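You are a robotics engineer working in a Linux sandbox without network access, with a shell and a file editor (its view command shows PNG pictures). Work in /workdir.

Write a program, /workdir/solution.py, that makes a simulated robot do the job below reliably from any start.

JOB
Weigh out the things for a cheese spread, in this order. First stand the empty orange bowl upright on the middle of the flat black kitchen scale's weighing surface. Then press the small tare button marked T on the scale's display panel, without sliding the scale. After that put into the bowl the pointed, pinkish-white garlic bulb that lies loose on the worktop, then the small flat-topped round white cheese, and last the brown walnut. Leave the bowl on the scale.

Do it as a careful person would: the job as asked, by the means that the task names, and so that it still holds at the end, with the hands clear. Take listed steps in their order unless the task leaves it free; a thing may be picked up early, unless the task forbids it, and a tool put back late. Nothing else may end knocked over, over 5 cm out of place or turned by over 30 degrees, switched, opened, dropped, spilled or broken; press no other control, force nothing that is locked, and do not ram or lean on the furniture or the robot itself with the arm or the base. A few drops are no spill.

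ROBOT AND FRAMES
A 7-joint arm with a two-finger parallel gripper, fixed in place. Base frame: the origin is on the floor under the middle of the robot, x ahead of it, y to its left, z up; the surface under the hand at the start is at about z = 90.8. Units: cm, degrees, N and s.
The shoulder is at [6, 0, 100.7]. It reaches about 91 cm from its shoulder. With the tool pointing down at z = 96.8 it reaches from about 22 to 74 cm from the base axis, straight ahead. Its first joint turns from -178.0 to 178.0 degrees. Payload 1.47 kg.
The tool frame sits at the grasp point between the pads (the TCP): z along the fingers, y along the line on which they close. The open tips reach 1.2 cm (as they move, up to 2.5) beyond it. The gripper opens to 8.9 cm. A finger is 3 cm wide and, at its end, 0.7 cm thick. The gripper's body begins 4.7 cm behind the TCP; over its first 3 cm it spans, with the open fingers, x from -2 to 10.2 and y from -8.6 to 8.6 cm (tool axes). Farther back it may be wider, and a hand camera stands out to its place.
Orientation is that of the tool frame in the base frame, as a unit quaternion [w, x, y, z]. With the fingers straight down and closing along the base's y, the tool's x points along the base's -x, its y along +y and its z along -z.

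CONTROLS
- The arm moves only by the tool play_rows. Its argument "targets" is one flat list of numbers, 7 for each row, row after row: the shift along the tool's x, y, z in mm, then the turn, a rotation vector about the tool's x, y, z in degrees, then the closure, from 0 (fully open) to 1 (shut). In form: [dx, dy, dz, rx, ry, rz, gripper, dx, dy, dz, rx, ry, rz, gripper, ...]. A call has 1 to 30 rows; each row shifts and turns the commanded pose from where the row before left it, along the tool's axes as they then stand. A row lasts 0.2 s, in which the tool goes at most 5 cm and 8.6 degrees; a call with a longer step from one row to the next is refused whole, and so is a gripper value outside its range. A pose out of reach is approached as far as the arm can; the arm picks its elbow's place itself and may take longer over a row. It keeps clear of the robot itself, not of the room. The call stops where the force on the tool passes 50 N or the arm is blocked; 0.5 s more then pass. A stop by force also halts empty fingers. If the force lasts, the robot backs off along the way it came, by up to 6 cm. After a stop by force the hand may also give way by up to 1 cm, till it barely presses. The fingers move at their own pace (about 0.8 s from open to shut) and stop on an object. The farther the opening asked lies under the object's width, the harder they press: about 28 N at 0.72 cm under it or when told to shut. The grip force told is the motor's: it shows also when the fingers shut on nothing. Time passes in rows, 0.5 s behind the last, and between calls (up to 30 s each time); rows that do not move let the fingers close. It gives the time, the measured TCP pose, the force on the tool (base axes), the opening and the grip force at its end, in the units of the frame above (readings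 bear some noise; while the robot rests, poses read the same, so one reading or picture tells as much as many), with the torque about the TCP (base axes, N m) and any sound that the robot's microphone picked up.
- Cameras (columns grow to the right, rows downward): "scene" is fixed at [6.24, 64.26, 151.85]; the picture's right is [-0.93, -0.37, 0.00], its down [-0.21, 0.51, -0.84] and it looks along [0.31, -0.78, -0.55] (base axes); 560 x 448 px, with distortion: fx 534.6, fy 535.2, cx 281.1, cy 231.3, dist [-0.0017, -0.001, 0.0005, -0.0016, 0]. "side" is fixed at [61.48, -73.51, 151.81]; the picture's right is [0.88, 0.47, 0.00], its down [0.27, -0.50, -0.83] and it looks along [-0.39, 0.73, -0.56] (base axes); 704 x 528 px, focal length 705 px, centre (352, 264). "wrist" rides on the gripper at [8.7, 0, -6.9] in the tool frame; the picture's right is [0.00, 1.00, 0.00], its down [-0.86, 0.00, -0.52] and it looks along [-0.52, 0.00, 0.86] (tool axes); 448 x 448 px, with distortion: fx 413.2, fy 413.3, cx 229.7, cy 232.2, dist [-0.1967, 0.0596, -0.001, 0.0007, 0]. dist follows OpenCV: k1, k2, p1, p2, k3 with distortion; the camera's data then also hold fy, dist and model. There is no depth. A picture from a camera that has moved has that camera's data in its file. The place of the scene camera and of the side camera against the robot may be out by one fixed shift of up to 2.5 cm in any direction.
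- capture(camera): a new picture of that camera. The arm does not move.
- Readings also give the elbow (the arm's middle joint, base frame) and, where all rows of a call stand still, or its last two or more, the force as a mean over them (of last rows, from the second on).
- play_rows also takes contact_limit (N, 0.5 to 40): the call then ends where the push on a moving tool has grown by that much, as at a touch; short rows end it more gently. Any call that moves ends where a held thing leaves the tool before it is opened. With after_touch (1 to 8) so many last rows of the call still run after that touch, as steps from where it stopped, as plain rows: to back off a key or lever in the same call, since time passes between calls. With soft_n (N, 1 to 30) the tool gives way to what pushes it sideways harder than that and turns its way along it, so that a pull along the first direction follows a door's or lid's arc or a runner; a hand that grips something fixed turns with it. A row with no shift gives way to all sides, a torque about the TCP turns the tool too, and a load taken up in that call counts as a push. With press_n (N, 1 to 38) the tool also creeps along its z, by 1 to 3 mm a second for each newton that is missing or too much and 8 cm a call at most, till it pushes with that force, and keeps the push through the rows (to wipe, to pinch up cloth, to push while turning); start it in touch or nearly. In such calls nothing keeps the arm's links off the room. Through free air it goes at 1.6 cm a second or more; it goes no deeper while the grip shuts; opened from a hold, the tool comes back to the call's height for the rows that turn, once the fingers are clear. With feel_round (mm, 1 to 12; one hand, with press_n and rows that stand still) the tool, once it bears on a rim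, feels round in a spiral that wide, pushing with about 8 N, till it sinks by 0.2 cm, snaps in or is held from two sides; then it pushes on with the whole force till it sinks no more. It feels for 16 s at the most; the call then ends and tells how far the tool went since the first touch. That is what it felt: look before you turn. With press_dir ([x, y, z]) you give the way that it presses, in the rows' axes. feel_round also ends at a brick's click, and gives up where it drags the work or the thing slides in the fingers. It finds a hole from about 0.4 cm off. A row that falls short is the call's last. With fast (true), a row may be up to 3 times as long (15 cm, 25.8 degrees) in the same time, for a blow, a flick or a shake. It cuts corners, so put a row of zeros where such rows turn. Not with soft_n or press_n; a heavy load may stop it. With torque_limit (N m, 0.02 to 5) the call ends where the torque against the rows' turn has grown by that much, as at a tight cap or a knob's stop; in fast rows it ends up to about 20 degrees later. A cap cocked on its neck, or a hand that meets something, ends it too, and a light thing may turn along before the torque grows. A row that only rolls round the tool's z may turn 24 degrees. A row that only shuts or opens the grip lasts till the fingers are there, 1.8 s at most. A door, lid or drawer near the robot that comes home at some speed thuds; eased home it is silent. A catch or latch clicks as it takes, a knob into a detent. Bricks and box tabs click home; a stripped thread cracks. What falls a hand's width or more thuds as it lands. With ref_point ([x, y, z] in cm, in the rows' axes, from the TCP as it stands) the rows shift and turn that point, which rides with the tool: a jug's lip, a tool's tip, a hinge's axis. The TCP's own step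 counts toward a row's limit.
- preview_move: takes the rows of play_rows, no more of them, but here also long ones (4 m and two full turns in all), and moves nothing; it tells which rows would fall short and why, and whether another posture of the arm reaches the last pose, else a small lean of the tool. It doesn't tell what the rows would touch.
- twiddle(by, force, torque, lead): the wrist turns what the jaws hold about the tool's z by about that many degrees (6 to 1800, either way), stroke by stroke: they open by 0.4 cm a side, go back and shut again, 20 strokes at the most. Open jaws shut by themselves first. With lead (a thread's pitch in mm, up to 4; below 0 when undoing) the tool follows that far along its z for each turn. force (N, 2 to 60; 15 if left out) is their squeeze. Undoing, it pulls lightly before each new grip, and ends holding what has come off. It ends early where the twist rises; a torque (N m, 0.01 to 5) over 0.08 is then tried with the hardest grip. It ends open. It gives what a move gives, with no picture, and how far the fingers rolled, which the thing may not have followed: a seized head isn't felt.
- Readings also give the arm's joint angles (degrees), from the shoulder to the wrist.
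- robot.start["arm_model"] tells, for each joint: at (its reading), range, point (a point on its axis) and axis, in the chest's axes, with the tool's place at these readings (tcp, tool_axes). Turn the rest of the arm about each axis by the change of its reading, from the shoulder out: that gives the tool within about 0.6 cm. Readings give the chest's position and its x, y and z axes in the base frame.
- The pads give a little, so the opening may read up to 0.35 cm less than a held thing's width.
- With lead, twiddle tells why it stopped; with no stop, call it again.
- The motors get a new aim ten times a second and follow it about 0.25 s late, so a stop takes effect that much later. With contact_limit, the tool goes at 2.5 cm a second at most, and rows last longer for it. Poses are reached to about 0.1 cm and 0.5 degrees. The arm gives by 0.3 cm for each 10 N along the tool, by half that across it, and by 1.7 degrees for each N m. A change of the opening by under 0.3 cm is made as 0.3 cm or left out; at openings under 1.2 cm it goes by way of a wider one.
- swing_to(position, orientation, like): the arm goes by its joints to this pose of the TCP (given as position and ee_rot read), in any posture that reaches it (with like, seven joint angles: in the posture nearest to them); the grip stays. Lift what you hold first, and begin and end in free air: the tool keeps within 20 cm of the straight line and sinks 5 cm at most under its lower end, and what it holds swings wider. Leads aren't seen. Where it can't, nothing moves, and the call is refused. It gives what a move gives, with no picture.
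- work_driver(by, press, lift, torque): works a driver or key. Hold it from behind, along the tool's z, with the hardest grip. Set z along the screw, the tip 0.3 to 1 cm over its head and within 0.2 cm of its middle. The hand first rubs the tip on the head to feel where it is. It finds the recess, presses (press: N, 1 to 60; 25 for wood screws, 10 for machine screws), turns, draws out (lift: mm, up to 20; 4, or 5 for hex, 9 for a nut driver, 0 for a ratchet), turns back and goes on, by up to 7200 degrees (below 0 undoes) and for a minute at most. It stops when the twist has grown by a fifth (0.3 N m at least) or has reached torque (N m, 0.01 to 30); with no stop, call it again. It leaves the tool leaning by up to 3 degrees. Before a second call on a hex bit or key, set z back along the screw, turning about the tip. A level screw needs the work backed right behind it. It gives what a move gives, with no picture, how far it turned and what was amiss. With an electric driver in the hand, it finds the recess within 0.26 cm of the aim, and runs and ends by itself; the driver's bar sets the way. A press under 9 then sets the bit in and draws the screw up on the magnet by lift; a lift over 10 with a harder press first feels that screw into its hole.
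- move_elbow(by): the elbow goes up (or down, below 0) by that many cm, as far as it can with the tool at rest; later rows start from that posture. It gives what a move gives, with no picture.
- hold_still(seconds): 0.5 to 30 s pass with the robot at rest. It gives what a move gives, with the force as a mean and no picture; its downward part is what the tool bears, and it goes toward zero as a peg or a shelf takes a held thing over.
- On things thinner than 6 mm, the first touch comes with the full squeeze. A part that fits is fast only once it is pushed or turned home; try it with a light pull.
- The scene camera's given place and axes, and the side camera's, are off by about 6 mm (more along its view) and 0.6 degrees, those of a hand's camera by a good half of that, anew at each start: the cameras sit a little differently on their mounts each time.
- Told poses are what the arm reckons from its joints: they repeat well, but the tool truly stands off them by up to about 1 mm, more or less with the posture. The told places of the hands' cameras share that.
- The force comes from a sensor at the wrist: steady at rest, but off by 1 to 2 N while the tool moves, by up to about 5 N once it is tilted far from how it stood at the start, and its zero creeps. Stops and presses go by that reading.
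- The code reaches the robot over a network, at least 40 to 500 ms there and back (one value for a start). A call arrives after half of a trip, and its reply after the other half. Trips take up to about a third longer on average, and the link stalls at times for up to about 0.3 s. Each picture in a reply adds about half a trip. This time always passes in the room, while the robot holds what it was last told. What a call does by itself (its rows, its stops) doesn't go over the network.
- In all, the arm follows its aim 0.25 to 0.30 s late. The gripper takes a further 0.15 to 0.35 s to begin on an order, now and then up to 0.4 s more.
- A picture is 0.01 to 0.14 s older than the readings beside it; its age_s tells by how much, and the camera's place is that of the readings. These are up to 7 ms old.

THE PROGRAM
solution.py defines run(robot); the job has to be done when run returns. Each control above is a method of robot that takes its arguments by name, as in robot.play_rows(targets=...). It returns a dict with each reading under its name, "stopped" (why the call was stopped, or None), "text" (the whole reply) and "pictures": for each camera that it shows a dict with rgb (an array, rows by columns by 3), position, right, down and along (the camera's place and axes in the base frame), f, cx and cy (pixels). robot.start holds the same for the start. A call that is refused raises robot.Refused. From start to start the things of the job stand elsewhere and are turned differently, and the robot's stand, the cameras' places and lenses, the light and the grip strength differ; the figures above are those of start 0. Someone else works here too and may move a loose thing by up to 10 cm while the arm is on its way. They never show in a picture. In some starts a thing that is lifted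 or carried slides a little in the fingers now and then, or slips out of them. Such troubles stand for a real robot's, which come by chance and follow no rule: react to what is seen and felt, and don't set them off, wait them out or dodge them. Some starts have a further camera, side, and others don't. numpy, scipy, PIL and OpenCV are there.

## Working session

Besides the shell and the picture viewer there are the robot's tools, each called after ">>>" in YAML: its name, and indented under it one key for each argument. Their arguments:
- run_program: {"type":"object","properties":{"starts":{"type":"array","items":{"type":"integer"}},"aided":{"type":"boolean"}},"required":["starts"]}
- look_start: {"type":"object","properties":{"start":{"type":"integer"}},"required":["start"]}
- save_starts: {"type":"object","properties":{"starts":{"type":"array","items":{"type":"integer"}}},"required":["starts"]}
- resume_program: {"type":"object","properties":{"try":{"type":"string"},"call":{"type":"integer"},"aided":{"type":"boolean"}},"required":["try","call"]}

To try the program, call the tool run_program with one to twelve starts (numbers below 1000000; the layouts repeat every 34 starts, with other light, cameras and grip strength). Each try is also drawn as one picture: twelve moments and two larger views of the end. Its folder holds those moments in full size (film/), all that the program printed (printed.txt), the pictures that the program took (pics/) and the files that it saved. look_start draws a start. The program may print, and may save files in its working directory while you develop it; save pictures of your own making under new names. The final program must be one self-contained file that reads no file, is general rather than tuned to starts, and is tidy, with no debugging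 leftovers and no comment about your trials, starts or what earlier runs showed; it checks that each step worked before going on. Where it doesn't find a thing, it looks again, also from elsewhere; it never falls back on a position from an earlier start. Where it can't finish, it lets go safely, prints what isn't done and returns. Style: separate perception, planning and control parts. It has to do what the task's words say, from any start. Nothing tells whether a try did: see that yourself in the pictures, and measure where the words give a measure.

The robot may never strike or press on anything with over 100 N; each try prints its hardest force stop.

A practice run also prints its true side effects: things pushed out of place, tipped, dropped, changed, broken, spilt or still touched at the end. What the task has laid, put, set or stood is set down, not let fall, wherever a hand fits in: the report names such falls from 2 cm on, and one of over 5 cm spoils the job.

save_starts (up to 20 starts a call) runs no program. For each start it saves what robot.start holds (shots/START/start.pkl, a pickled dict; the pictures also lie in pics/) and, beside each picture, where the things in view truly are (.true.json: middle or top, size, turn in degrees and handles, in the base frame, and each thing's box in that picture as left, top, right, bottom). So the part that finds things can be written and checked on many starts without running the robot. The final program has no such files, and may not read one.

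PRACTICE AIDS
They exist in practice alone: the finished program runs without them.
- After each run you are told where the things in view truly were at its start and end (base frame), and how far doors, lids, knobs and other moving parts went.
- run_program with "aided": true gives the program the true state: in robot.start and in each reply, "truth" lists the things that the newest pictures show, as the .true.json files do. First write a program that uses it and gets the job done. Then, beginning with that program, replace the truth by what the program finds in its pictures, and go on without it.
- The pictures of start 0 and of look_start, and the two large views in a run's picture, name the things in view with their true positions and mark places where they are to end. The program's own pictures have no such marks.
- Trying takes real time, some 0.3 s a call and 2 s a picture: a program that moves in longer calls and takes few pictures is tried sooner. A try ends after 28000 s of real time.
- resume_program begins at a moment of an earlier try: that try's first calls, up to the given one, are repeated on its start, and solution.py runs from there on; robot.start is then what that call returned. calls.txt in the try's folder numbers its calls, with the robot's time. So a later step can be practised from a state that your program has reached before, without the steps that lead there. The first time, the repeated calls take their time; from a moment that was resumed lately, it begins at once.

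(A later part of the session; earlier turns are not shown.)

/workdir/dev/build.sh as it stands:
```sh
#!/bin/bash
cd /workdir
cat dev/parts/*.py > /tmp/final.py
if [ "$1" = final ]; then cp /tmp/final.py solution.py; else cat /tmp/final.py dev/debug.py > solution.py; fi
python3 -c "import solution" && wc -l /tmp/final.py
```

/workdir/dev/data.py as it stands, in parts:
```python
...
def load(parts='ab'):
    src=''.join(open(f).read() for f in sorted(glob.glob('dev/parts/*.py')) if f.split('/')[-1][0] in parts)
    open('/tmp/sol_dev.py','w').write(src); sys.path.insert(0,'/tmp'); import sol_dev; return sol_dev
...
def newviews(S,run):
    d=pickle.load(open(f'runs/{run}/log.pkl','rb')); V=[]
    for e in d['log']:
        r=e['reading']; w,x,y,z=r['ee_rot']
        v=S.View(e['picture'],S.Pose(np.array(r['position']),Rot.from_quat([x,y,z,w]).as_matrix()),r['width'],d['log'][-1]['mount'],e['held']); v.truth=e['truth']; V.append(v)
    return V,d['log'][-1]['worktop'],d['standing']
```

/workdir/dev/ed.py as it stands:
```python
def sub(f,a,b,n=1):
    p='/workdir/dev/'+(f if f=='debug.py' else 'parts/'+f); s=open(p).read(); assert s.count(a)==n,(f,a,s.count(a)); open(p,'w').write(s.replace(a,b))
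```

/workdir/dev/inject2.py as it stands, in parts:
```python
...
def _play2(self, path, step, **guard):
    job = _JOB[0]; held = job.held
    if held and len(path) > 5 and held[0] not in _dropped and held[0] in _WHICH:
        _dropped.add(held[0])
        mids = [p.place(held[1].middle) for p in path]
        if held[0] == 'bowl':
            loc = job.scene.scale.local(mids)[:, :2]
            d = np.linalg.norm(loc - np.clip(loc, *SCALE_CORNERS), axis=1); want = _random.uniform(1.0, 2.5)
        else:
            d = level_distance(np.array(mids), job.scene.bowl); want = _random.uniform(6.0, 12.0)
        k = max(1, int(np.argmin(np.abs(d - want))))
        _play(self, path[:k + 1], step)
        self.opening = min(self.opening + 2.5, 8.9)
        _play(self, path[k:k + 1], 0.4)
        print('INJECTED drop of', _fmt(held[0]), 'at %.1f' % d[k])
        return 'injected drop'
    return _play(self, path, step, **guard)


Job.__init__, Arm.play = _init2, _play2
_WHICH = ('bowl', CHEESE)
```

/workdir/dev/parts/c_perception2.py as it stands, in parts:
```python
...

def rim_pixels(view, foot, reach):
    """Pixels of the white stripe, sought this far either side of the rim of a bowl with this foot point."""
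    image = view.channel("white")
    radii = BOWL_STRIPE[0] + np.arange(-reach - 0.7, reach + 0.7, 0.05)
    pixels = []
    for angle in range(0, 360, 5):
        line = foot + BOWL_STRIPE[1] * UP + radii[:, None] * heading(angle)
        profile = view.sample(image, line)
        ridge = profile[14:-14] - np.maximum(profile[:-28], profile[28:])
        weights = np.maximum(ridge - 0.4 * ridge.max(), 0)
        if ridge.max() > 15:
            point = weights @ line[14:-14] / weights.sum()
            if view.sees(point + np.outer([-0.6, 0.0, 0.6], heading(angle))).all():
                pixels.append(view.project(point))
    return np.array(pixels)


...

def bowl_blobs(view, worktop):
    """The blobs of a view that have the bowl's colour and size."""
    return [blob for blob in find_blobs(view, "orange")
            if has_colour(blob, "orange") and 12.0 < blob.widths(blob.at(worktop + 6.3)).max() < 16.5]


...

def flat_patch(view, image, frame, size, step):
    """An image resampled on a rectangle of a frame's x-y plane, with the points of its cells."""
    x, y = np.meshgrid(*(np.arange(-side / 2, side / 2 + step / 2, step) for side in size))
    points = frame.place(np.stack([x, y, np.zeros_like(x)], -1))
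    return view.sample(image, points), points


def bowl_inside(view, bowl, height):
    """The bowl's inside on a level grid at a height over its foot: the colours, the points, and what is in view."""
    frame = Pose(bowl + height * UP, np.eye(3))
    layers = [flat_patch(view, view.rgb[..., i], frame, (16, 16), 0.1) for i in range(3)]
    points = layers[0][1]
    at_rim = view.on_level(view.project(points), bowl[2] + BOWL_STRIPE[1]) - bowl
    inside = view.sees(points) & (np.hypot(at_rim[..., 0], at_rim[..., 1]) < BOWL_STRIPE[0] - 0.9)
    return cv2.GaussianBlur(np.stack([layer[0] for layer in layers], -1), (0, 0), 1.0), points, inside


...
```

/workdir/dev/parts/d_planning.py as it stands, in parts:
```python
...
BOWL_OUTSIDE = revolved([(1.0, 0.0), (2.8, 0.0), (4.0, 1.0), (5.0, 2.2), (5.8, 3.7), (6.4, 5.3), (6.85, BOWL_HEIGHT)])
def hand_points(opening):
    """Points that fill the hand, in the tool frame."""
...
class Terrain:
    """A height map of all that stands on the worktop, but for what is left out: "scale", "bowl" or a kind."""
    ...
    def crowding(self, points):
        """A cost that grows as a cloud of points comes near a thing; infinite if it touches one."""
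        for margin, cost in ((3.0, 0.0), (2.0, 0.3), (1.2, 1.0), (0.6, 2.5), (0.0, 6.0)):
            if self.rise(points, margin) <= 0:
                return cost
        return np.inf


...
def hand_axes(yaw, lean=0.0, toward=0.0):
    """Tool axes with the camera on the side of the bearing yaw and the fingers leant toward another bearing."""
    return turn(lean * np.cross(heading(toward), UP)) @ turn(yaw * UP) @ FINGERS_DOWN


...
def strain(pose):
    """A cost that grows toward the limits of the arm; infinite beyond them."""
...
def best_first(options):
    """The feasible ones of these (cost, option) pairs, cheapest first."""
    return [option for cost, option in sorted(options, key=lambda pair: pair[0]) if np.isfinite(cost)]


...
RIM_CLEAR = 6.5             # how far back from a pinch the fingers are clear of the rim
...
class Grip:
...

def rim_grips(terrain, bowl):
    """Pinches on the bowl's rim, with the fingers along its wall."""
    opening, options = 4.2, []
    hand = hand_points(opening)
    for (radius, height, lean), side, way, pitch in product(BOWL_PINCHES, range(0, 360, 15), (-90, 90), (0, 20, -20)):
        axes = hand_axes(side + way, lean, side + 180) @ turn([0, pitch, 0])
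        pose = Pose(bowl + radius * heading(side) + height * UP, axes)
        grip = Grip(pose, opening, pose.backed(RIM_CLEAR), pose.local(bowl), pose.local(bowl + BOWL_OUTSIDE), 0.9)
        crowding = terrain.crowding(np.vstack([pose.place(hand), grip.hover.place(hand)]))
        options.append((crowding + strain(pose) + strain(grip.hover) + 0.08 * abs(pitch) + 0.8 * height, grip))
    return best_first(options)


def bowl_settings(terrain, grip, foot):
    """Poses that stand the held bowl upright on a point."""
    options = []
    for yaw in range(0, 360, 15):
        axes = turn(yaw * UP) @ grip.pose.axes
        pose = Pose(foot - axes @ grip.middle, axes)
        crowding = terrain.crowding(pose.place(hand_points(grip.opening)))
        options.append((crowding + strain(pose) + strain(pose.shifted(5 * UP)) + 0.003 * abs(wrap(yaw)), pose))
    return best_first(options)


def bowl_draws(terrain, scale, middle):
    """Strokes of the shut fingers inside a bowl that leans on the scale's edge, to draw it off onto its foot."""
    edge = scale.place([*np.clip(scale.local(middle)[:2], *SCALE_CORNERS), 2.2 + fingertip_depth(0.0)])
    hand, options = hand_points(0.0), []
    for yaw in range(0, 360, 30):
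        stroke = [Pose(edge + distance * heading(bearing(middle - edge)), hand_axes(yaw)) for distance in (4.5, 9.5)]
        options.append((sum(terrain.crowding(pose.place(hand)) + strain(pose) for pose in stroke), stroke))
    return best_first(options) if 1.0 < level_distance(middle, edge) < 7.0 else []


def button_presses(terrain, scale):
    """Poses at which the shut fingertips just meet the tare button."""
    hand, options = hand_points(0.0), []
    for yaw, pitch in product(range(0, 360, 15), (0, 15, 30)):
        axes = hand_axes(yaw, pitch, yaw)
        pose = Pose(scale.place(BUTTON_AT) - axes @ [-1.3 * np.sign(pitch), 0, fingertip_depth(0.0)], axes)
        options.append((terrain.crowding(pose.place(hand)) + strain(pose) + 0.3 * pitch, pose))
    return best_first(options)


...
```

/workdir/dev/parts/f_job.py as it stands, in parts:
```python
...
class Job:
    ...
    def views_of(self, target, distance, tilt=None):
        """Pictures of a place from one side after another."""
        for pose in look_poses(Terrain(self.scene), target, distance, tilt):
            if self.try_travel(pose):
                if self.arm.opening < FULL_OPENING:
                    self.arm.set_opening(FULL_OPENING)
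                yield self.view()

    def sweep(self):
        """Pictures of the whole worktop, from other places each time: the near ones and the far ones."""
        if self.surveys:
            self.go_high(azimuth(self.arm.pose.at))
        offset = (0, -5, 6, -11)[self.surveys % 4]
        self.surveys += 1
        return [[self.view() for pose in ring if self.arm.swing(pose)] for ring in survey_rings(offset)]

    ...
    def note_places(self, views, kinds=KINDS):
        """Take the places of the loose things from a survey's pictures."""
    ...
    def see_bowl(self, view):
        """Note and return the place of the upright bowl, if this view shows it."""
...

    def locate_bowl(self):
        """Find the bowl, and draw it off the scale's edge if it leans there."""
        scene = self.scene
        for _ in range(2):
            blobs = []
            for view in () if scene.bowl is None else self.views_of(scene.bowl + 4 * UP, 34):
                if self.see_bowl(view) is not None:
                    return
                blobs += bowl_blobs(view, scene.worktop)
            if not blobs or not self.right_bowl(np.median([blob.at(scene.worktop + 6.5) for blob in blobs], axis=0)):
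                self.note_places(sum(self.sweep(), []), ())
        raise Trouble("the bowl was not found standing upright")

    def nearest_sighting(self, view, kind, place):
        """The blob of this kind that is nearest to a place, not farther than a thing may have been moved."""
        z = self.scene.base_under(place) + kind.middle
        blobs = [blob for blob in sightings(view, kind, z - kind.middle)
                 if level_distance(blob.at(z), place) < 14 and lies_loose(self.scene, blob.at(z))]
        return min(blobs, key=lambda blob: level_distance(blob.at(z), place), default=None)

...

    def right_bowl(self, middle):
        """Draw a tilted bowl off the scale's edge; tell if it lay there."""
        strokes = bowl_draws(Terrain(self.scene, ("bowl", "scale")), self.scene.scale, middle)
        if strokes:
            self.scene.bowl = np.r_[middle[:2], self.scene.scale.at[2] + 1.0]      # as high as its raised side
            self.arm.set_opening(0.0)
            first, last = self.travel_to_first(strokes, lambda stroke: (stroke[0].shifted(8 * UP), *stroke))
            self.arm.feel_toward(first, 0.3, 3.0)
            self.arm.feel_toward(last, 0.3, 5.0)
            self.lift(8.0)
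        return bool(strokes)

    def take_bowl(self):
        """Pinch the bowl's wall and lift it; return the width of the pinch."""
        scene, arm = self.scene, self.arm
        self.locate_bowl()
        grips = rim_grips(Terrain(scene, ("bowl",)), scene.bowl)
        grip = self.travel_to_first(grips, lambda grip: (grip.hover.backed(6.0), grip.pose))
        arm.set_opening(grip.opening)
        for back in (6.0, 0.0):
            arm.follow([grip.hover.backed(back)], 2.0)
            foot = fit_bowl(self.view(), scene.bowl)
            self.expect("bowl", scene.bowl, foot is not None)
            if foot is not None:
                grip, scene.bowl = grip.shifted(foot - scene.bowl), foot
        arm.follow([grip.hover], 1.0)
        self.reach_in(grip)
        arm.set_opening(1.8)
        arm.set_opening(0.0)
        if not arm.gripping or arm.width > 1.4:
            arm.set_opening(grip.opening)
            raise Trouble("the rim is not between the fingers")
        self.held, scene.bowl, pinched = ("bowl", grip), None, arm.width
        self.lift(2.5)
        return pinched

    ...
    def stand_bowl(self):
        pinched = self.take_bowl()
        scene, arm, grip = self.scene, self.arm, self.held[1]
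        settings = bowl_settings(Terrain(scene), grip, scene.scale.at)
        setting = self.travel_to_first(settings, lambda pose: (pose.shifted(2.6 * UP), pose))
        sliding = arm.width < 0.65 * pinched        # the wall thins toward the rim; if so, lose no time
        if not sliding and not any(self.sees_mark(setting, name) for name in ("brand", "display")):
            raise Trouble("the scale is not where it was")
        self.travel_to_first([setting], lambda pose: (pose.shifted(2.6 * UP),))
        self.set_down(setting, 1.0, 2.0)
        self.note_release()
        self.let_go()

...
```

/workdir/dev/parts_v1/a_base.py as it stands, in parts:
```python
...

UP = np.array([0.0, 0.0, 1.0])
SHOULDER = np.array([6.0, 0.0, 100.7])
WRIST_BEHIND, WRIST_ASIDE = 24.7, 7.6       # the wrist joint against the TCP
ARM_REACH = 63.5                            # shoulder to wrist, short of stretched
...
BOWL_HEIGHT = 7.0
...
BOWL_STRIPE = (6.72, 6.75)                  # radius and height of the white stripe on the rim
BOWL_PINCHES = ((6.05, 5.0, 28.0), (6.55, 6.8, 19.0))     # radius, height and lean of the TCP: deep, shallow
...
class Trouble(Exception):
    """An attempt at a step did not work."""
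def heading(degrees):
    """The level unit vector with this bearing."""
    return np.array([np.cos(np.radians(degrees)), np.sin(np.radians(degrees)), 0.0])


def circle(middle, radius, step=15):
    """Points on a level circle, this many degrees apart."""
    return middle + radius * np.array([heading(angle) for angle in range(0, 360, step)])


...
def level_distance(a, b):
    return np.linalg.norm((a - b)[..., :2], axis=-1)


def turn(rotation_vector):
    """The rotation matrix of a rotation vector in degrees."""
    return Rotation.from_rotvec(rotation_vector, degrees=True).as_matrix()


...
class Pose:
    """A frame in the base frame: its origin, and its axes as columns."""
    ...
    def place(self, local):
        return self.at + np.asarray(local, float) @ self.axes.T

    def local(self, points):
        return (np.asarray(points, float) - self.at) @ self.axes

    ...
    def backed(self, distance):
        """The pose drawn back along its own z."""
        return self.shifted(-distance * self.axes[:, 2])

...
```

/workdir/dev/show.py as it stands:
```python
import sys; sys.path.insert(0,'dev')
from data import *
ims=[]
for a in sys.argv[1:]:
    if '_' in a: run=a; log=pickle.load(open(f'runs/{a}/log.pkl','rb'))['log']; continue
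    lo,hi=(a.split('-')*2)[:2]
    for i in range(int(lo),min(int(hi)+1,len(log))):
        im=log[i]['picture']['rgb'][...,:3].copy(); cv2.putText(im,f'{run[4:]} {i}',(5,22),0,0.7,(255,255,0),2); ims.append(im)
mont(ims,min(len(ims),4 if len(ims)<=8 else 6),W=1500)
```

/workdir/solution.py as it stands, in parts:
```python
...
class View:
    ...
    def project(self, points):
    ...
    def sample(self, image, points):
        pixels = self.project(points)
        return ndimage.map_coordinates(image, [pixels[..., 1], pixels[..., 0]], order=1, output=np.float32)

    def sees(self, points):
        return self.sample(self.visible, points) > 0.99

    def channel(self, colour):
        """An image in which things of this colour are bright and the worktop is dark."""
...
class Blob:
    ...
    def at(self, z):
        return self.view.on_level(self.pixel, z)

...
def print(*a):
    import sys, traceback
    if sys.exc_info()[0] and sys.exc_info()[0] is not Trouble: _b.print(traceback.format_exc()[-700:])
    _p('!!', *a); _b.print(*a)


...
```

```bash
cd /workdir && python3 - <<'EOF'
import sys,re; sys.path.insert(0,'dev')
from ed import sub
def cut(f,start,end,new=''):
    p='dev/parts/'+f; s=open(p).read(); i=s.index(start); j=s.index(end,i); open(p,'w').write(s[:i]+new+s[j:])
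cut('d_planning.py','def bowl_draws(','def button_presses(')
cut('f_job.py','    def right_bowl(','    def take_bowl(')
cut('c_perception2.py','def rim_pixels(','def bowl_blobs(','''def rim_pixels(view, bowl, reach):
    """Pixels of the white stripe, sought this far either side of the rim of a bowl with this frame."""
    image = view.channel("white")
    radii = BOWL_STRIPE[0] + np.arange(-reach - 0.7, reach + 0.7, 0.05)
    pixels = []
    for outward in circle(0.0, 1.0, 5) @ bowl.axes.T:
        line = bowl.place(BOWL_STRIPE[1] * UP) + np.outer(radii, outward)
        profile = view.sample(image, line)
        ridge = profile[14:-14] - np.maximum(profile[:-28], profile[28:])
        weights = np.maximum(ridge - 0.4 * ridge.max(), 0)
        if ridge.max() > 15:
            point = weights @ line[14:-14] / weights.sum()
            if view.sees(point + np.outer([-0.6, 0.0, 0.6], outward)).all():
                pixels.append(view.project(point))
    return np.array(pixels)


def rim_misses(view, pixels, bowl):
    """How far outside the stripe of a bowl with this frame the lines of sight of these pixels pass."""
    eye, rays = bowl.local(view.camera.at), view.rays(pixels) @ bowl.axes
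    return level_distance(eye + rays * (BOWL_STRIPE[1] - eye[2]) / rays[:, 2:], 0.0) - BOWL_STRIPE[0]


def fit_bowl(view, guess, axes=UPRIGHT, free_height=False):
    """The foot point of the bowl near a guess, from the stripe on its rim; None if it is not there."""
    def misfit(foot):
        return np.r_[rim_misses(view, pixels, Pose(foot, axes)), (foot[2] - guess[2]) * (0.01 if free_height else 30.0)]

    foot = guess
    for reach in (1.6, 0.9, 0.6):
        pixels = rim_pixels(view, Pose(foot, axes), reach)
        if len(pixels) < 26:
            return None
        foot = least_squares(misfit, foot, loss="cauchy", f_scale=0.15).x
    return foot if np.sum(np.abs(misfit(foot)) < 0.2) > max(26, 0.7 * len(pixels)) else None


def bowl_may_stand_at(view, foot):
    """False if a good part of the rim of a bowl with this foot point should be in view, and is not there."""
    rim = circle(foot + BOWL_STRIPE[1] * UP, BOWL_STRIPE[0], 5)
    return len(rim_pixels(view, Pose(foot, UPRIGHT), 0.5)) >= 0.6 * (view.sees(rim).sum() - 10)


''')
sub('c_perception2.py','''def flat_patch(''','''def find_leaning_bowl(views, worktop):
    """The frame of a bowl that leans on something, from its rim in several views; None if they do not agree."""
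    def frame(x):
        return Pose(x[:3], turn([*x[3:], 0.0])).backed(BOWL_STRIPE[1])

    def misfit(x):
        return np.concatenate([rim_misses(view, pixels, frame(x)) for view, pixels in rims])

    blobs = [blob for view in views for blob in bowl_blobs(view, worktop)]
    if not blobs:
        return None
    x = np.r_[np.median([blob.at(worktop + BOWL_HEIGHT) for blob in blobs], axis=0), 0.0, 0.0]
    for reach in (2.5, 2.0, 1.6, 0.9, 0.6):
        rims = [(view, rim_pixels(view, frame(x), reach)) for view in views]
        rims = [(view, pixels) for view, pixels in rims if len(pixels) >= 26]
        if len(rims) < 2:
            return None
        x = least_squares(misfit, x, loss="cauchy", f_scale=reach / 4).x
    return frame(x) if np.mean(np.abs(misfit(x)) < 0.25) > 0.7 and np.hypot(*x[3:]) < 50 else None


def flat_patch(''')
sub('c_perception2.py','Pose(bowl + height * UP, np.eye(3))','Pose(bowl + height * UP, UPRIGHT)')
sub('a_base.py','''UP = np.array([0.0, 0.0, 1.0])
''','''UP = np.array([0.0, 0.0, 1.0])
UPRIGHT = np.eye(3)
''')
cut('d_planning.py','def rim_grips(','        pose = Pose(foot - axes @ grip.middle, axes)','''def rim_grips(terrain, bowl):
    """Pinches on the rim of a bowl with this frame, with the fingers along its wall; on its raised side if it leans."""
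    opening, options = 4.2, []
    hand = hand_points(opening)
    for (radius, height, lean), side, way, pitch in product(BOWL_PINCHES, range(0, 360, 15), (-90, 90), (0, 20, -20)):
        axes = bowl.axes @ hand_axes(side + way, lean, side + 180) @ turn([0, pitch, 0])
        pose = Pose(bowl.place(radius * heading(side) + height * UP), axes)
        shape = pose.local(bowl.place(BOWL_OUTSIDE))
        grip = Grip(pose, opening, pose.backed(RIM_CLEAR), pose.local(bowl.at), shape, 0.9)
        cost = (terrain.crowding(np.vstack([pose.place(hand), grip.hover.place(hand)])) + strain(pose)
                + strain(grip.hover) + 0.08 * abs(pitch) + 0.8 * height - 8.0 * bowl.axes[2] @ heading(side))
        options.append((cost, grip))
    return best_first(options)


def bowl_settings(terrain, bowl, grip, foot):
    """Poses that stand the bowl, taken from this frame, upright on a point."""
    options = []
    for yaw in range(0, 360, 15):
        axes = turn(yaw * UP) @ bowl.axes.T @ grip.pose.axes
''')
cut('f_job.py','    def locate_bowl(','    def nearest_sighting(','''    def locate_bowl(self):
        """The bowl's frame, whether it stands upright or leans on something."""
        scene = self.scene
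        for _ in range(2):
            views = []
            for view in () if scene.bowl is None else self.views_of(scene.bowl + 4 * UP, 34):
                if self.see_bowl(view) is not None:
                    return Pose(scene.bowl, UPRIGHT)
                views.append(view)
            bowl = find_leaning_bowl(views, scene.worktop)
            if bowl:
                scene.bowl = bowl.at
                return bowl
            self.note_places(sum(self.sweep(), []), ())
        raise Trouble("the bowl was not found with its opening up")

''')
sub('f_job.py','    def take_bowl(self):','    def take_bowl(self, bowl):')
sub('f_job.py','''        self.locate_bowl()
        grips = rim_grips(Terrain(scene, ("bowl",)), scene.bowl)''','''        grips = rim_grips(Terrain(scene, ("bowl",)), bowl)''')
sub('f_job.py','fit_bowl(self.view(), scene.bowl)','fit_bowl(self.view(), scene.bowl, bowl.axes)')
sub('f_job.py','''        pinched = self.take_bowl()
''','''        bowl = self.locate_bowl()
        pinched = self.take_bowl(bowl)
''')
sub('f_job.py','bowl_settings(Terrain(scene), grip,','bowl_settings(Terrain(scene), bowl, grip,')
EOF
cat > dev/t_lean.py <<'EOF'
import sys; sys.path.insert(0,'dev')
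from data import *
S=load('abcd'); np.set_printoptions(precision=2,suppress=True)
for run,starts in (('019_start34',[29]),('019_start67',[29]),('026_start34',[29,34,60]),('026_start67',[29,34]),('026_start5',[29,30])):
    V,w,_=newviews(S,run)
    for i in starts:
        b=S.find_leaning_bowl(V[i:i+5],w); t=V[i+1].truth['cereal bowl']
        print(run,i,b and (b.place([0,0,3.5]),round(np.degrees(np.arccos(b.axes[2,2])))),t['centre'],t['tilt'])
EOF
python3 dev/t_lean.py; dev/build.sh && cat dev/inject2.py >> solution.py; sed -i "s/_random.uniform(1.0, 2.5)/_random.uniform(1.0, 3.5)/; s/self.opening + 2.5/self.opening + (4.0 if held[0] == 'bowl' else 2.5)/; s/_WHICH = ('bowl', CHEESE)/_WHICH = ('bowl', CHEESE, WALNUT, GARLIC)/" solution.py
```

```text
019_start34 29 (array([43.94, 12.14, 95.22]), 20) [44.0, 12.0, 95.1] 20
019_start67 29 (array([27.09, 57.02, 94.91]), 29) [27.1, 56.9, 94.9] 29
026_start34 29 (array([43.4 , 13.07, 95.44]), 28) [43.4, 12.9, 95.3] 28
026_start34 34 (array([43.29, 13.05, 95.37]), 28) [43.3, 12.9, 95.3] 27
026_start34 60 (array([42.99, 12.96, 95.38]), 28) [43.0, 12.8, 95.2] 27
026_start67 29 (array([27.03, 56.98, 94.89]), 30) [27.0, 56.9, 94.9] 30
026_start67 34 (array([27.  , 56.91, 94.89]), 30) [27.0, 56.8, 94.9] 30
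026_start5 29 (array([42.67, 39.42, 94.47]), 21) [42.7, 39.3, 94.5] 21
026_start5 30 (array([42.67, 39.42, 94.46]), 21) [42.7, 39.3, 94.5] 21
1528 /tmp/final.py
```

>>> run_program:
  starts: [34,67,5,1,14,23]
  aided: true

```text
start 34: the program ran to its end; ended at 521 s after 391 calls; force stops 0; side effects: walnut was let fall 4 cm into its place; picture: runs/027_start34/film.png
truly, at the start (base frame, cm): cereal bowl middle [52.2, -6.1, 94.3], turned -92.0 degrees; kitchen scale pan top [40.1, 23.9, 92.6], turned -90.0 degrees; kitchen scale tare button middle [29.7, 18.3, 92.7], slid to -0.0 (shut 0.0, open 0.2); garlic middle [34.2, -36.4, 93.1], turned -135.0 degrees; goat cheese middle [38.9, -27.1, 92.3], turned 127.0 degrees; walnut middle [40.6, -15.7, 92.0], turned -99.0 degrees; kitchen scale middle [38.3, 23.9, 91.7], turned -90.0 degrees; garlic jar lid middle [73.7, 2.2, 106.4], turned -180.0 degrees; wooden spoon middle [74.7, 29.2, 107.3], turned -180.0 degrees; garlic jar middle [73.7, 2.2, 97.8], turned -180.0 degrees; garlic middle [73.4, 5.7, 93.4], turned 27.0 degrees
truly, at the end (base frame, cm): cereal bowl middle [40.4, 23.8, 96.1], turned -29.0 degrees; kitchen scale pan top [40.1, 23.9, 92.6], turned -90.0 degrees; kitchen scale tare button middle [29.7, 18.3, 92.7], slid to -0.0 (shut 0.0, open 0.2); garlic middle [41.7, 24.5, 96.4], turned -59.0 degrees; goat cheese middle [38.6, 23.0, 97.5], turned 147.0 degrees; walnut middle [43.0, 20.9, 97.3], turned 39.0 degrees; kitchen scale middle [38.3, 23.9, 91.7], turned -90.0 degrees
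truly, parts that move: kitchen scale tare button slides from 0 (shut) to 2 (open) mm: -0 at the start, -0 to 1.3 on the way, -0 at the end; cooker timer knob turns from 0 (shut) to 300 (open) degrees: 0 at the start, 0 to 0 on the way, 0 at the end; plate warmer knob turns from 0 (shut) to 160 (open) degrees: 0 at the start, 0 to 0 on the way, 0 at the end; tall oven knob turns from 0 (shut) to 220 (open) degrees: 0 at the start, 0 to 0 on the way, 0 at the end
Trying to stand the bowl on the middle of the scale: the bowl does not seem to be where it was.
INJECTED drop of bowl at 2.2
Trying to stand the bowl on the middle of the scale: a move did not reach its end (injected drop).
INJECTED drop of garlic at 7.8
Trying to put the garlic into the bowl: a move did not reach its end (injected drop).
INJECTED drop of cheese at 9.7
Trying to put the cheese into the bowl: a move did not reach its end (injected drop).
INJECTED drop of walnut at 6.5
Trying to put the walnut into the bowl: a move did not reach its end (injected drop).
Done: the bowl stands on the tared scale with the garlic, the cheese and the walnut in it.
END t 521.1 worktop 90.96 scale [40.01 23.88 92.76] bowl [40.35 23.85 92.77] cpu 45

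start 67: the program ran to its end; ended at 569 s after 420 calls; force stops 0; side effects: walnut was dropped, not set down; walnut was let fall 10 cm into its place; picture: runs/027_start67/film.png
truly, at the start (base frame, cm): cereal bowl middle [41.9, 51.7, 93.9], turned -67.0 degrees; kitchen scale pan top [18.1, 63.3, 92.2], turned -43.0 degrees; kitchen scale tare button middle [15.0, 52.0, 92.4], slid to -0.0 (shut 0.0, open 0.2); garlic middle [54.9, 15.4, 92.8], turned -142.0 degrees; goat cheese middle [56.4, 28.2, 91.9], turned -75.0 degrees; walnut middle [52.4, 35.3, 91.6], turned -125.0 degrees; herb tin middle [60.5, 38.3, 92.7], turned 47.0 degrees; kitchen scale middle [16.9, 62.0, 91.3], turned -43.0 degrees
truly, at the end (base frame, cm): cereal bowl middle [17.9, 62.9, 95.7], turned -38.0 degrees; kitchen scale pan top [18.1, 63.3, 92.2], turned -43.0 degrees; kitchen scale tare button middle [15.0, 52.0, 92.4], slid to -0.0 (shut 0.0, open 0.2); garlic middle [18.1, 64.2, 95.4], turned -28.0 degrees; goat cheese middle [17.1, 61.0, 97.2], turned 154.0 degrees; walnut middle [31.3, 75.1, 91.9], turned 89.0 degrees; kitchen scale middle [16.9, 62.0, 91.3], turned -43.0 degrees; garlic jar lid middle [46.3, 74.2, 106.0], turned -133.0 degrees; garlic jar middle [46.3, 74.2, 97.4], turned -133.0 degrees; garlic middle [43.6, 76.4, 93.0], turned 74.0 degrees
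truly, parts that move: kitchen scale tare button slides from 0 (shut) to 2 (open) mm: -0 at the start, -0 to 1.2 on the way, -0 at the end; freezer door turns from 0 (shut) to 88 (open) degrees: 0 at the start, 0 to 0 on the way, 0 at the end
INJECTED drop of bowl at 3.5
Trying to stand the bowl on the middle of the scale: a move did not reach its end (injected drop).
INJECTED drop of garlic at 8.1
Trying to put the garlic into the bowl: a move did not reach its end (injected drop).
INJECTED drop of cheese at 6.8
Trying to put the cheese into the bowl: a move did not reach its end (injected drop).
INJECTED drop of walnut at 8.5
Trying to put the walnut into the bowl: a move did not reach its end (injected drop).
Trying to put the walnut into the bowl: no way to get there was found.
Trying to put the walnut into the bowl: no way to get there was found.
Trying to put the walnut into the bowl: no way to get there was found.
Trying to put the walnut into the bowl: no way to get there was found.
Trying to put the walnut into the bowl: no way to get there was found.
Not done: put the walnut into the bowl; leave the bowl on the scale.
END t 568.8 worktop 90.40 scale [18.12 63.31 92.2 ] bowl [17.84 62.94 92.2 ] cpu 50

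start 5: the program ran to its end; ended at 531 s after 402 calls; force stops 0; side effects: none; picture: runs/027_start5/film.png
truly, at the start (base frame, cm): cereal bowl middle [49.6, 37.3, 93.7], turned -154.0 degrees; kitchen scale pan top [31.5, 45.6, 92.0], turned -48.0 degrees; kitchen scale tare button middle [27.5, 34.5, 92.1], slid to -0.0 (shut 0.0, open 0.2); garlic middle [55.0, 9.4, 92.5], turned 57.0 degrees; goat cheese middle [64.0, -4.5, 91.7], turned 66.0 degrees; walnut middle [65.5, 21.9, 91.4], turned -98.0 degrees
truly, at the end (base frame, cm): cereal bowl middle [31.5, 45.8, 95.5], turned -129.0 degrees; kitchen scale pan top [31.5, 45.6, 92.0], turned -48.0 degrees; kitchen scale tare button middle [27.5, 34.5, 92.1], slid to -0.0 (shut 0.0, open 0.2); garlic middle [32.6, 46.6, 95.4], turned -20.0 degrees; goat cheese middle [30.1, 44.1, 96.9], turned -48.0 degrees; walnut middle [34.9, 48.1, 97.6], turned 42.0 degrees; kitchen scale middle [30.2, 44.4, 91.1], turned -48.0 degrees; garlic jar lid middle [60.1, 54.5, 105.8], turned -138.0 degrees; wooden spoon middle [43.0, 75.4, 106.6], turned -139.0 degrees; garlic jar middle [60.1, 54.5, 97.2], turned -138.0 degrees; garlic middle [57.6, 56.9, 92.8], turned 69.0 degrees
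truly, parts that move: kitchen scale tare button slides from 0 (shut) to 2 (open) mm: -0 at the start, -0 to 0.6 on the way, -0 at the end
INJECTED drop of bowl at 1.4
Trying to stand the bowl on the middle of the scale: a move did not reach its end (injected drop).
INJECTED drop of garlic at 11.2
Trying to put the garlic into the bowl: a move did not reach its end (injected drop).
INJECTED drop of cheese at 9.4
Trying to put the cheese into the bowl: a move did not reach its end (injected drop).
INJECTED drop of walnut at 10.1
Trying to put the walnut into the bowl: a move did not reach its end (injected drop).
Done: the bowl stands on the tared scale with the garlic, the cheese and the walnut in it.
END t 530.4 worktop 90.12 scale [31.51 45.62 91.92] bowl [31.45 45.86 91.92] cpu 48

start 1: the program ran to its end; ended at 591 s after 371 calls; force stops 0; side effects: walnut was let fall 5 cm into its place; picture: runs/027_start1/film.png
truly, at the start (base frame, cm): cereal bowl middle [45.1, 16.6, 94.5], turned -171.0 degrees; kitchen scale pan top [28.5, 42.5, 92.8], turned -50.0 degrees; kitchen scale tare button middle [24.1, 31.6, 92.9], slid to -0.0 (shut 0.0, open 0.2); garlic middle [69.9, 3.0, 93.3], turned -128.0 degrees; goat cheese middle [53.8, -8.0, 92.5], turned 7.0 degrees; walnut middle [53.0, 6.4, 92.2], turned 21.0 degrees; kitchen scale middle [27.2, 41.3, 91.9], turned -50.0 degrees
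truly, at the end (base frame, cm): cereal bowl middle [28.7, 42.3, 96.3], turned -145.0 degrees; kitchen scale pan top [28.5, 42.5, 92.8], turned -50.0 degrees; kitchen scale tare button middle [24.1, 31.6, 92.9], slid to -0.0 (shut 0.0, open 0.2); garlic middle [29.9, 43.3, 96.6], turned -152.0 degrees; goat cheese middle [27.3, 41.4, 97.4], turned 98.0 degrees; walnut middle [31.4, 40.2, 97.0], turned -104.0 degrees; kitchen scale middle [27.2, 41.3, 91.9], turned -50.0 degrees; garlic jar lid middle [58.2, 49.4, 106.6], turned -140.0 degrees; wooden spoon middle [41.9, 70.9, 107.4], turned -141.0 degrees; garlic jar middle [58.2, 49.4, 98.0], turned -140.0 degrees; garlic middle [55.8, 51.9, 93.6], turned 66.0 degrees
truly, parts that move: kitchen scale tare button slides from 0 (shut) to 2 (open) mm: -0 at the start, -0 to 1.5 on the way, -0 at the end; cooker timer knob turns from 0 (shut) to 300 (open) degrees: 0 at the start, 0 to 0 on the way, 0 at the end
INJECTED drop of bowl at 1.8
Trying to stand the bowl on the middle of the scale: a move did not reach its end (injected drop).
INJECTED drop of garlic at 8.5
Trying to put the garlic into the bowl: a move did not reach its end (injected drop).
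INJECTED drop of cheese at 11.2
Trying to put the cheese into the bowl: a move did not reach its end (injected drop).
INJECTED drop of walnut at 6.1
Trying to put the walnut into the bowl: a move did not reach its end (injected drop).
Done: the bowl stands on the tared scale with the garlic, the cheese and the walnut in it.
END t 589.9 worktop 91.03 scale [28.47 42.39 92.83] bowl [28.58 42.21 92.84] cpu 44

start 14: the program ran to its end; ended at 732 s after 640 calls; force stops 0; side effects: garlic was dropped, not set down; garlic was let fall 7 cm into its place; picture: runs/027_start14/film.png
truly, at the start (base frame, cm): cereal bowl middle [44.8, 29.8, 94.0], turned 103.0 degrees; kitchen scale pan top [20.0, 46.2, 92.3], turned -46.0 degrees; kitchen scale tare button middle [16.5, 35.0, 92.4], slid to -0.0 (shut 0.0, open 0.2); garlic middle [29.1, 14.7, 92.8], turned 33.0 degrees; goat cheese middle [67.0, 4.5, 92.0], turned 26.0 degrees; walnut middle [38.4, 11.6, 91.6], turned 135.0 degrees; herb tin middle [61.3, 19.3, 92.8], turned -136.0 degrees
truly, at the end (base frame, cm): cereal bowl middle [19.5, 46.4, 95.8], turned 132.0 degrees; kitchen scale pan top [20.0, 46.2, 92.3], turned -46.0 degrees; kitchen scale tare button middle [16.5, 35.0, 92.4], slid to -0.0 (shut 0.0, open 0.2); garlic middle [21.6, 39.8, 94.6], turned 80.0 degrees; goat cheese middle [67.0, 4.5, 92.0], turned 26.0 degrees; walnut middle [38.4, 11.6, 91.6], turned 135.0 degrees; kitchen scale middle [18.8, 44.9, 91.4], turned -46.0 degrees; garlic jar lid middle [47.7, 56.7, 106.1], turned -136.0 degrees; wooden spoon middle [29.8, 76.9, 106.9], turned -136.0 degrees; garlic jar middle [47.7, 56.7, 97.5], turned -136.0 degrees; garlic middle [45.2, 59.0, 93.0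], turned 71.0 degrees
truly, parts that move: kitchen scale tare button slides from 0 (shut) to 2 (open) mm: -0 at the start, -0 to 1.2 on the way, -0 at the end
INJECTED drop of bowl at 1.5
Trying to stand the bowl on the middle of the scale: a move did not reach its end (injected drop).
INJECTED drop of garlic at 9.6
Trying to put the garlic into the bowl: a move did not reach its end (injected drop).
Trying to put the garlic into the bowl: it was not found on the worktop.
Trying to put the garlic into the bowl: it was not found on the worktop.
Trying to put the garlic into the bowl: it was not found on the worktop.
Trying to put the garlic into the bowl: it was not found on the worktop.
Trying to put the garlic into the bowl: it was not found on the worktop.
Not done: put the garlic into the bowl; put the cheese into the bowl; put the walnut into the bowl; leave the bowl on the scale.
END t 731.9 worktop 90.49 scale [19.87 46.07 92.29] bowl [19.3  46.35 92.26] cpu 56

start 23: the program ran to its end; ended at 640 s after 399 calls; force stops 0; side effects: none; picture: runs/027_start23/film.png
truly, at the start (base frame, cm): cereal bowl middle [39.7, 39.6, 95.0], turned 20.0 degrees; kitchen scale pan top [28.1, 58.2, 93.3], turned -47.0 degrees; kitchen scale tare button middle [24.3, 47.1, 93.4], slid to -0.0 (shut 0.0, open 0.2); garlic middle [50.1, 15.1, 93.8], turned -178.0 degrees; goat cheese middle [57.6, 8.4, 93.0], turned 128.0 degrees; walnut middle [53.7, 34.1, 92.7], turned -85.0 degrees
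truly, at the end (base frame, cm): cereal bowl middle [28.2, 58.1, 96.8], turned 10.0 degrees; kitchen scale pan top [28.1, 58.2, 93.3], turned -47.0 degrees; kitchen scale tare button middle [24.3, 47.1, 93.4], slid to -0.0 (shut 0.0, open 0.2); garlic middle [28.3, 59.8, 96.6], turned -141.0 degrees; goat cheese middle [27.1, 56.3, 98.4], turned -54.0 degrees; walnut middle [30.9, 61.6, 99.2], turned 26.0 degrees; kitchen scale middle [26.8, 57.0, 92.4], turned -47.0 degrees; wooden spoon middle [39.9, 76.2, 108.0], turned -137.0 degrees; garlic jar lid middle [57.5, 55.8, 107.1], turned -137.0 degrees; short spatula middle [46.9, 77.1, 105.2], turned -137.0 degrees; long spatula middle [46.3, 79.5, 107.3], turned -137.0 degrees; utensil pot middle [43.6, 77.0, 99.5], turned -137.0 degrees; garlic jar middle [57.5, 55.8, 98.5], turned -137.0 degrees; garlic middle [55.0, 58.1, 94.1], turned 70.0 degrees
truly, parts that move: kitchen scale tare button slides from 0 (shut) to 2 (open) mm: -0 at the start, -0 to 1 on the way, -0 at the end
INJECTED drop of bowl at 3.0
Trying to stand the bowl on the middle of the scale: a move did not reach its end (injected drop).
Trying to put it back: it slipped from the fingers.
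INJECTED drop of garlic at 11.3
Trying to put the garlic into the bowl: a move did not reach its end (injected drop).
INJECTED drop of cheese at 8.8
Trying to put the cheese into the bowl: a move did not reach its end (injected drop).
INJECTED drop of walnut at 11.5
Trying to put the walnut into the bowl: a move did not reach its end (injected drop).
Trying to put the walnut into the bowl: it slipped from the fingers.
Done: the bowl stands on the tared scale with the garlic, the cheese and the walnut in it.
END t 639.5 worktop 91.76 scale [27.98 58.31 93.56] bowl [28.02 58.2  93.56] cpu 47
```

```bash
cd /workdir && grep -n "INJECTED drop of garlic" -A34 runs/027_start14/trace.txt | grep "pic\|>>" | cut -c1-130; for r in 34 67 5 1 14 23; do grep -A14 "INJECTED drop of bowl" runs/027_start$r/trace.txt | grep -m1 "pic" | cut -c1-50; done; N=$(grep "INJECTED drop of garlic" -A34 runs/027_start14/trace.txt | grep -m1 -o "pic [0-9]*" | cut -c5-); python3 dev/show.py 027_start14 $N-$((N+5))
```

```text
130->> recover
132->> let_go
137->> is_in_bowl garlic
138->> look_at_scale
141-      pic 39 cereal [19.5, 46.4, 95.8]/0 garlic [21.6, 39.8, 94.6]/21 goat c [67.0, 4.5, 92.0]/0 walnut [38.4, 11.6, 91.6]/46
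145->> add garlic
146->> take garlic
147->> locate garlic
149-      pic 40 cereal [19.5, 46.4, 95.8]/0 garlic [21.6, 39.8, 94.6]/21 goat c [67.0, 4.5, 92.0]/0 walnut [38.4, 11.6, 91.6]/46
151-      pic 41 cereal [19.5, 46.4, 95.8]/0 garlic [21.6, 39.8, 94.6]/21 goat c [67.0, 4.5, 92.0]/0 walnut [38.4, 11.6, 91.6]/46
153-      pic 42 cereal [19.5, 46.4, 95.8]/0 garlic [21.6, 39.8, 94.6]/21 goat c [67.0, 4.5, 92.0]/0 walnut [38.4, 11.6, 91.6]/46
155-      pic 43 cereal [19.5, 46.4, 95.8]/0 garlic [21.6, 39.8, 94.6]/21 goat c [67.0, 4.5, 92.0]/0 walnut [38.4, 11.6, 91.6]/46
157-      pic 44 cereal [19.5, 46.4, 95.8]/0 garlic [21.6, 39.8, 94.6]/21 goat c [67.0, 4.5, 92.0]/0 walnut [38.4, 11.6, 91.6]/46
158->> sweep
160-      pic 45 cereal [19.5, 46.4, 95.8]/0 garlic [21.6, 39.8, 94.6]/21 goat c [67.0, 4.5, 92.0]/0 walnut [38.4, 11.6, 91.6]/46
161-      pic 46 cereal [19.5, 46.4, 95.8]/0 garlic [21.6, 39.8, 94.6]/21 goat c [67.0, 4.5, 92.0]/0 walnut [38.4, 11.6, 91.6]/46
162-      pic 47 cereal [19.5, 46.4, 95.8]/0 garlic [21.6, 39.8, 94.6]/21 goat c [67.0, 4.5, 92.0]/0 walnut [38.4, 11.6, 91.6]/46
      pic 32 cereal [41.0, 12.7, 95.2]/26 garlic [
      pic 28 cereal [27.6, 56.6, 94.8]/22 garlic [
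      pic 28 cereal [42.4, 39.5, 94.5]/21 garlic [
      pic 28 cereal [34.1, 32.9, 95.4]/29 garlic [
      pic 28 cereal [30.6, 39.0, 94.0]/0 garlic [2
      pic 28 cereal [30.7, 41.9, 95.0]/0 garlic [5
```

View /workdir/dev/m1.png

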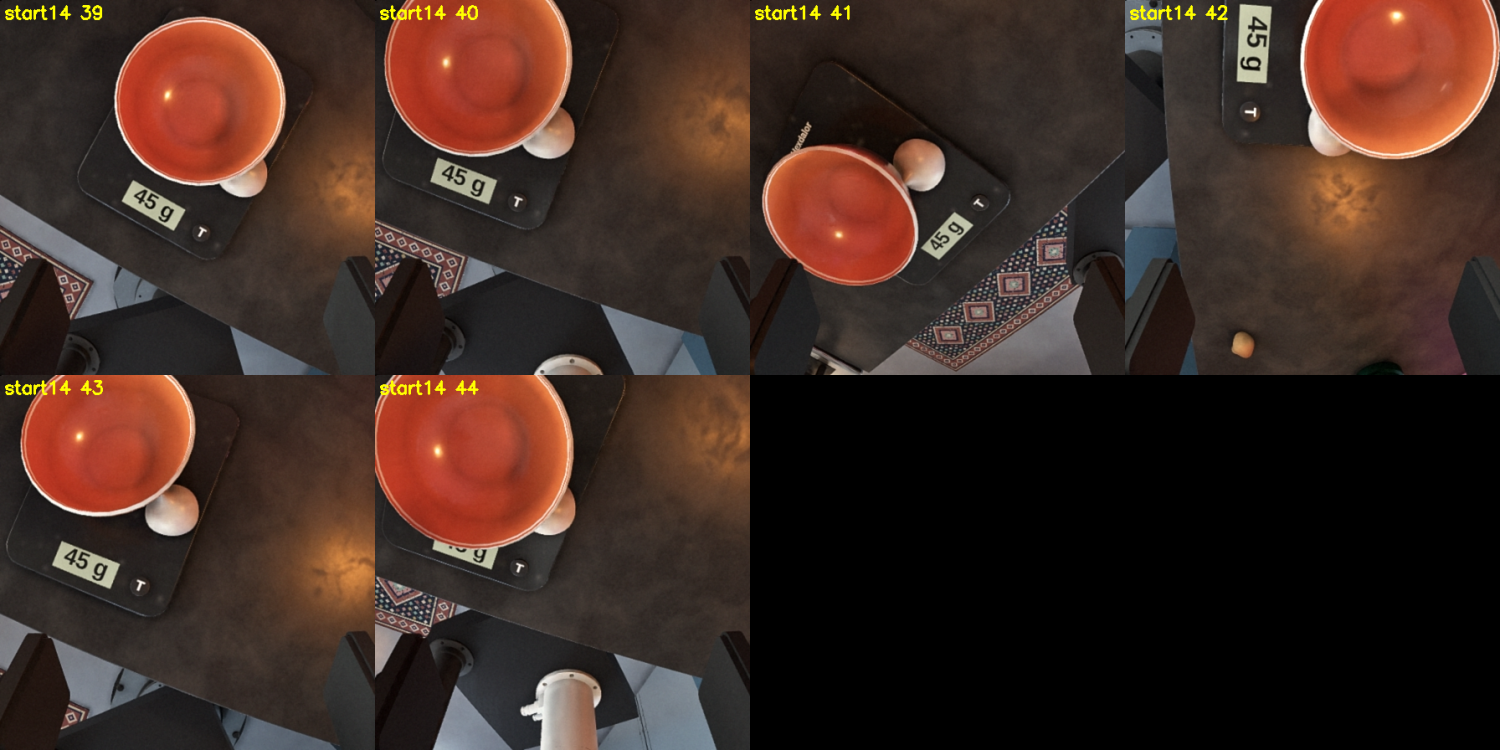

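```bash
cd /workdir && dev/build.sh final && cp solution.py dev/final_v2.py && awk 'length>120' solution.py; python3 -m pyflakes solution.py 2>&1 | head; python3 - <<'EOF'
import ast,re
s=open('solution.py').read(); t=ast.parse(s)
names=[n.name for n in ast.walk(t) if isinstance(n,(ast.FunctionDef,ast.ClassDef))]
names+=[x.id for n in t.body if isinstance(n,ast.Assign) for x in ast.walk(n.targets[0]) if isinstance(x,ast.Name)]
names+=[a.asname or a.name for n in t.body if isinstance(n,(ast.Import,ast.ImportFrom)) for a in n.names]
print('unused:',[n for n in names if len(re.findall(r'\b'+n+r'\b',s))<2])
EOF
grep -n -i "truth\|debug\|open(\|pickle\|TODO" solution.py
```

```text
1528 /tmp/final.py
python3.13: No module named pyflakes
unused: ['BOWL_RADIUS']
```

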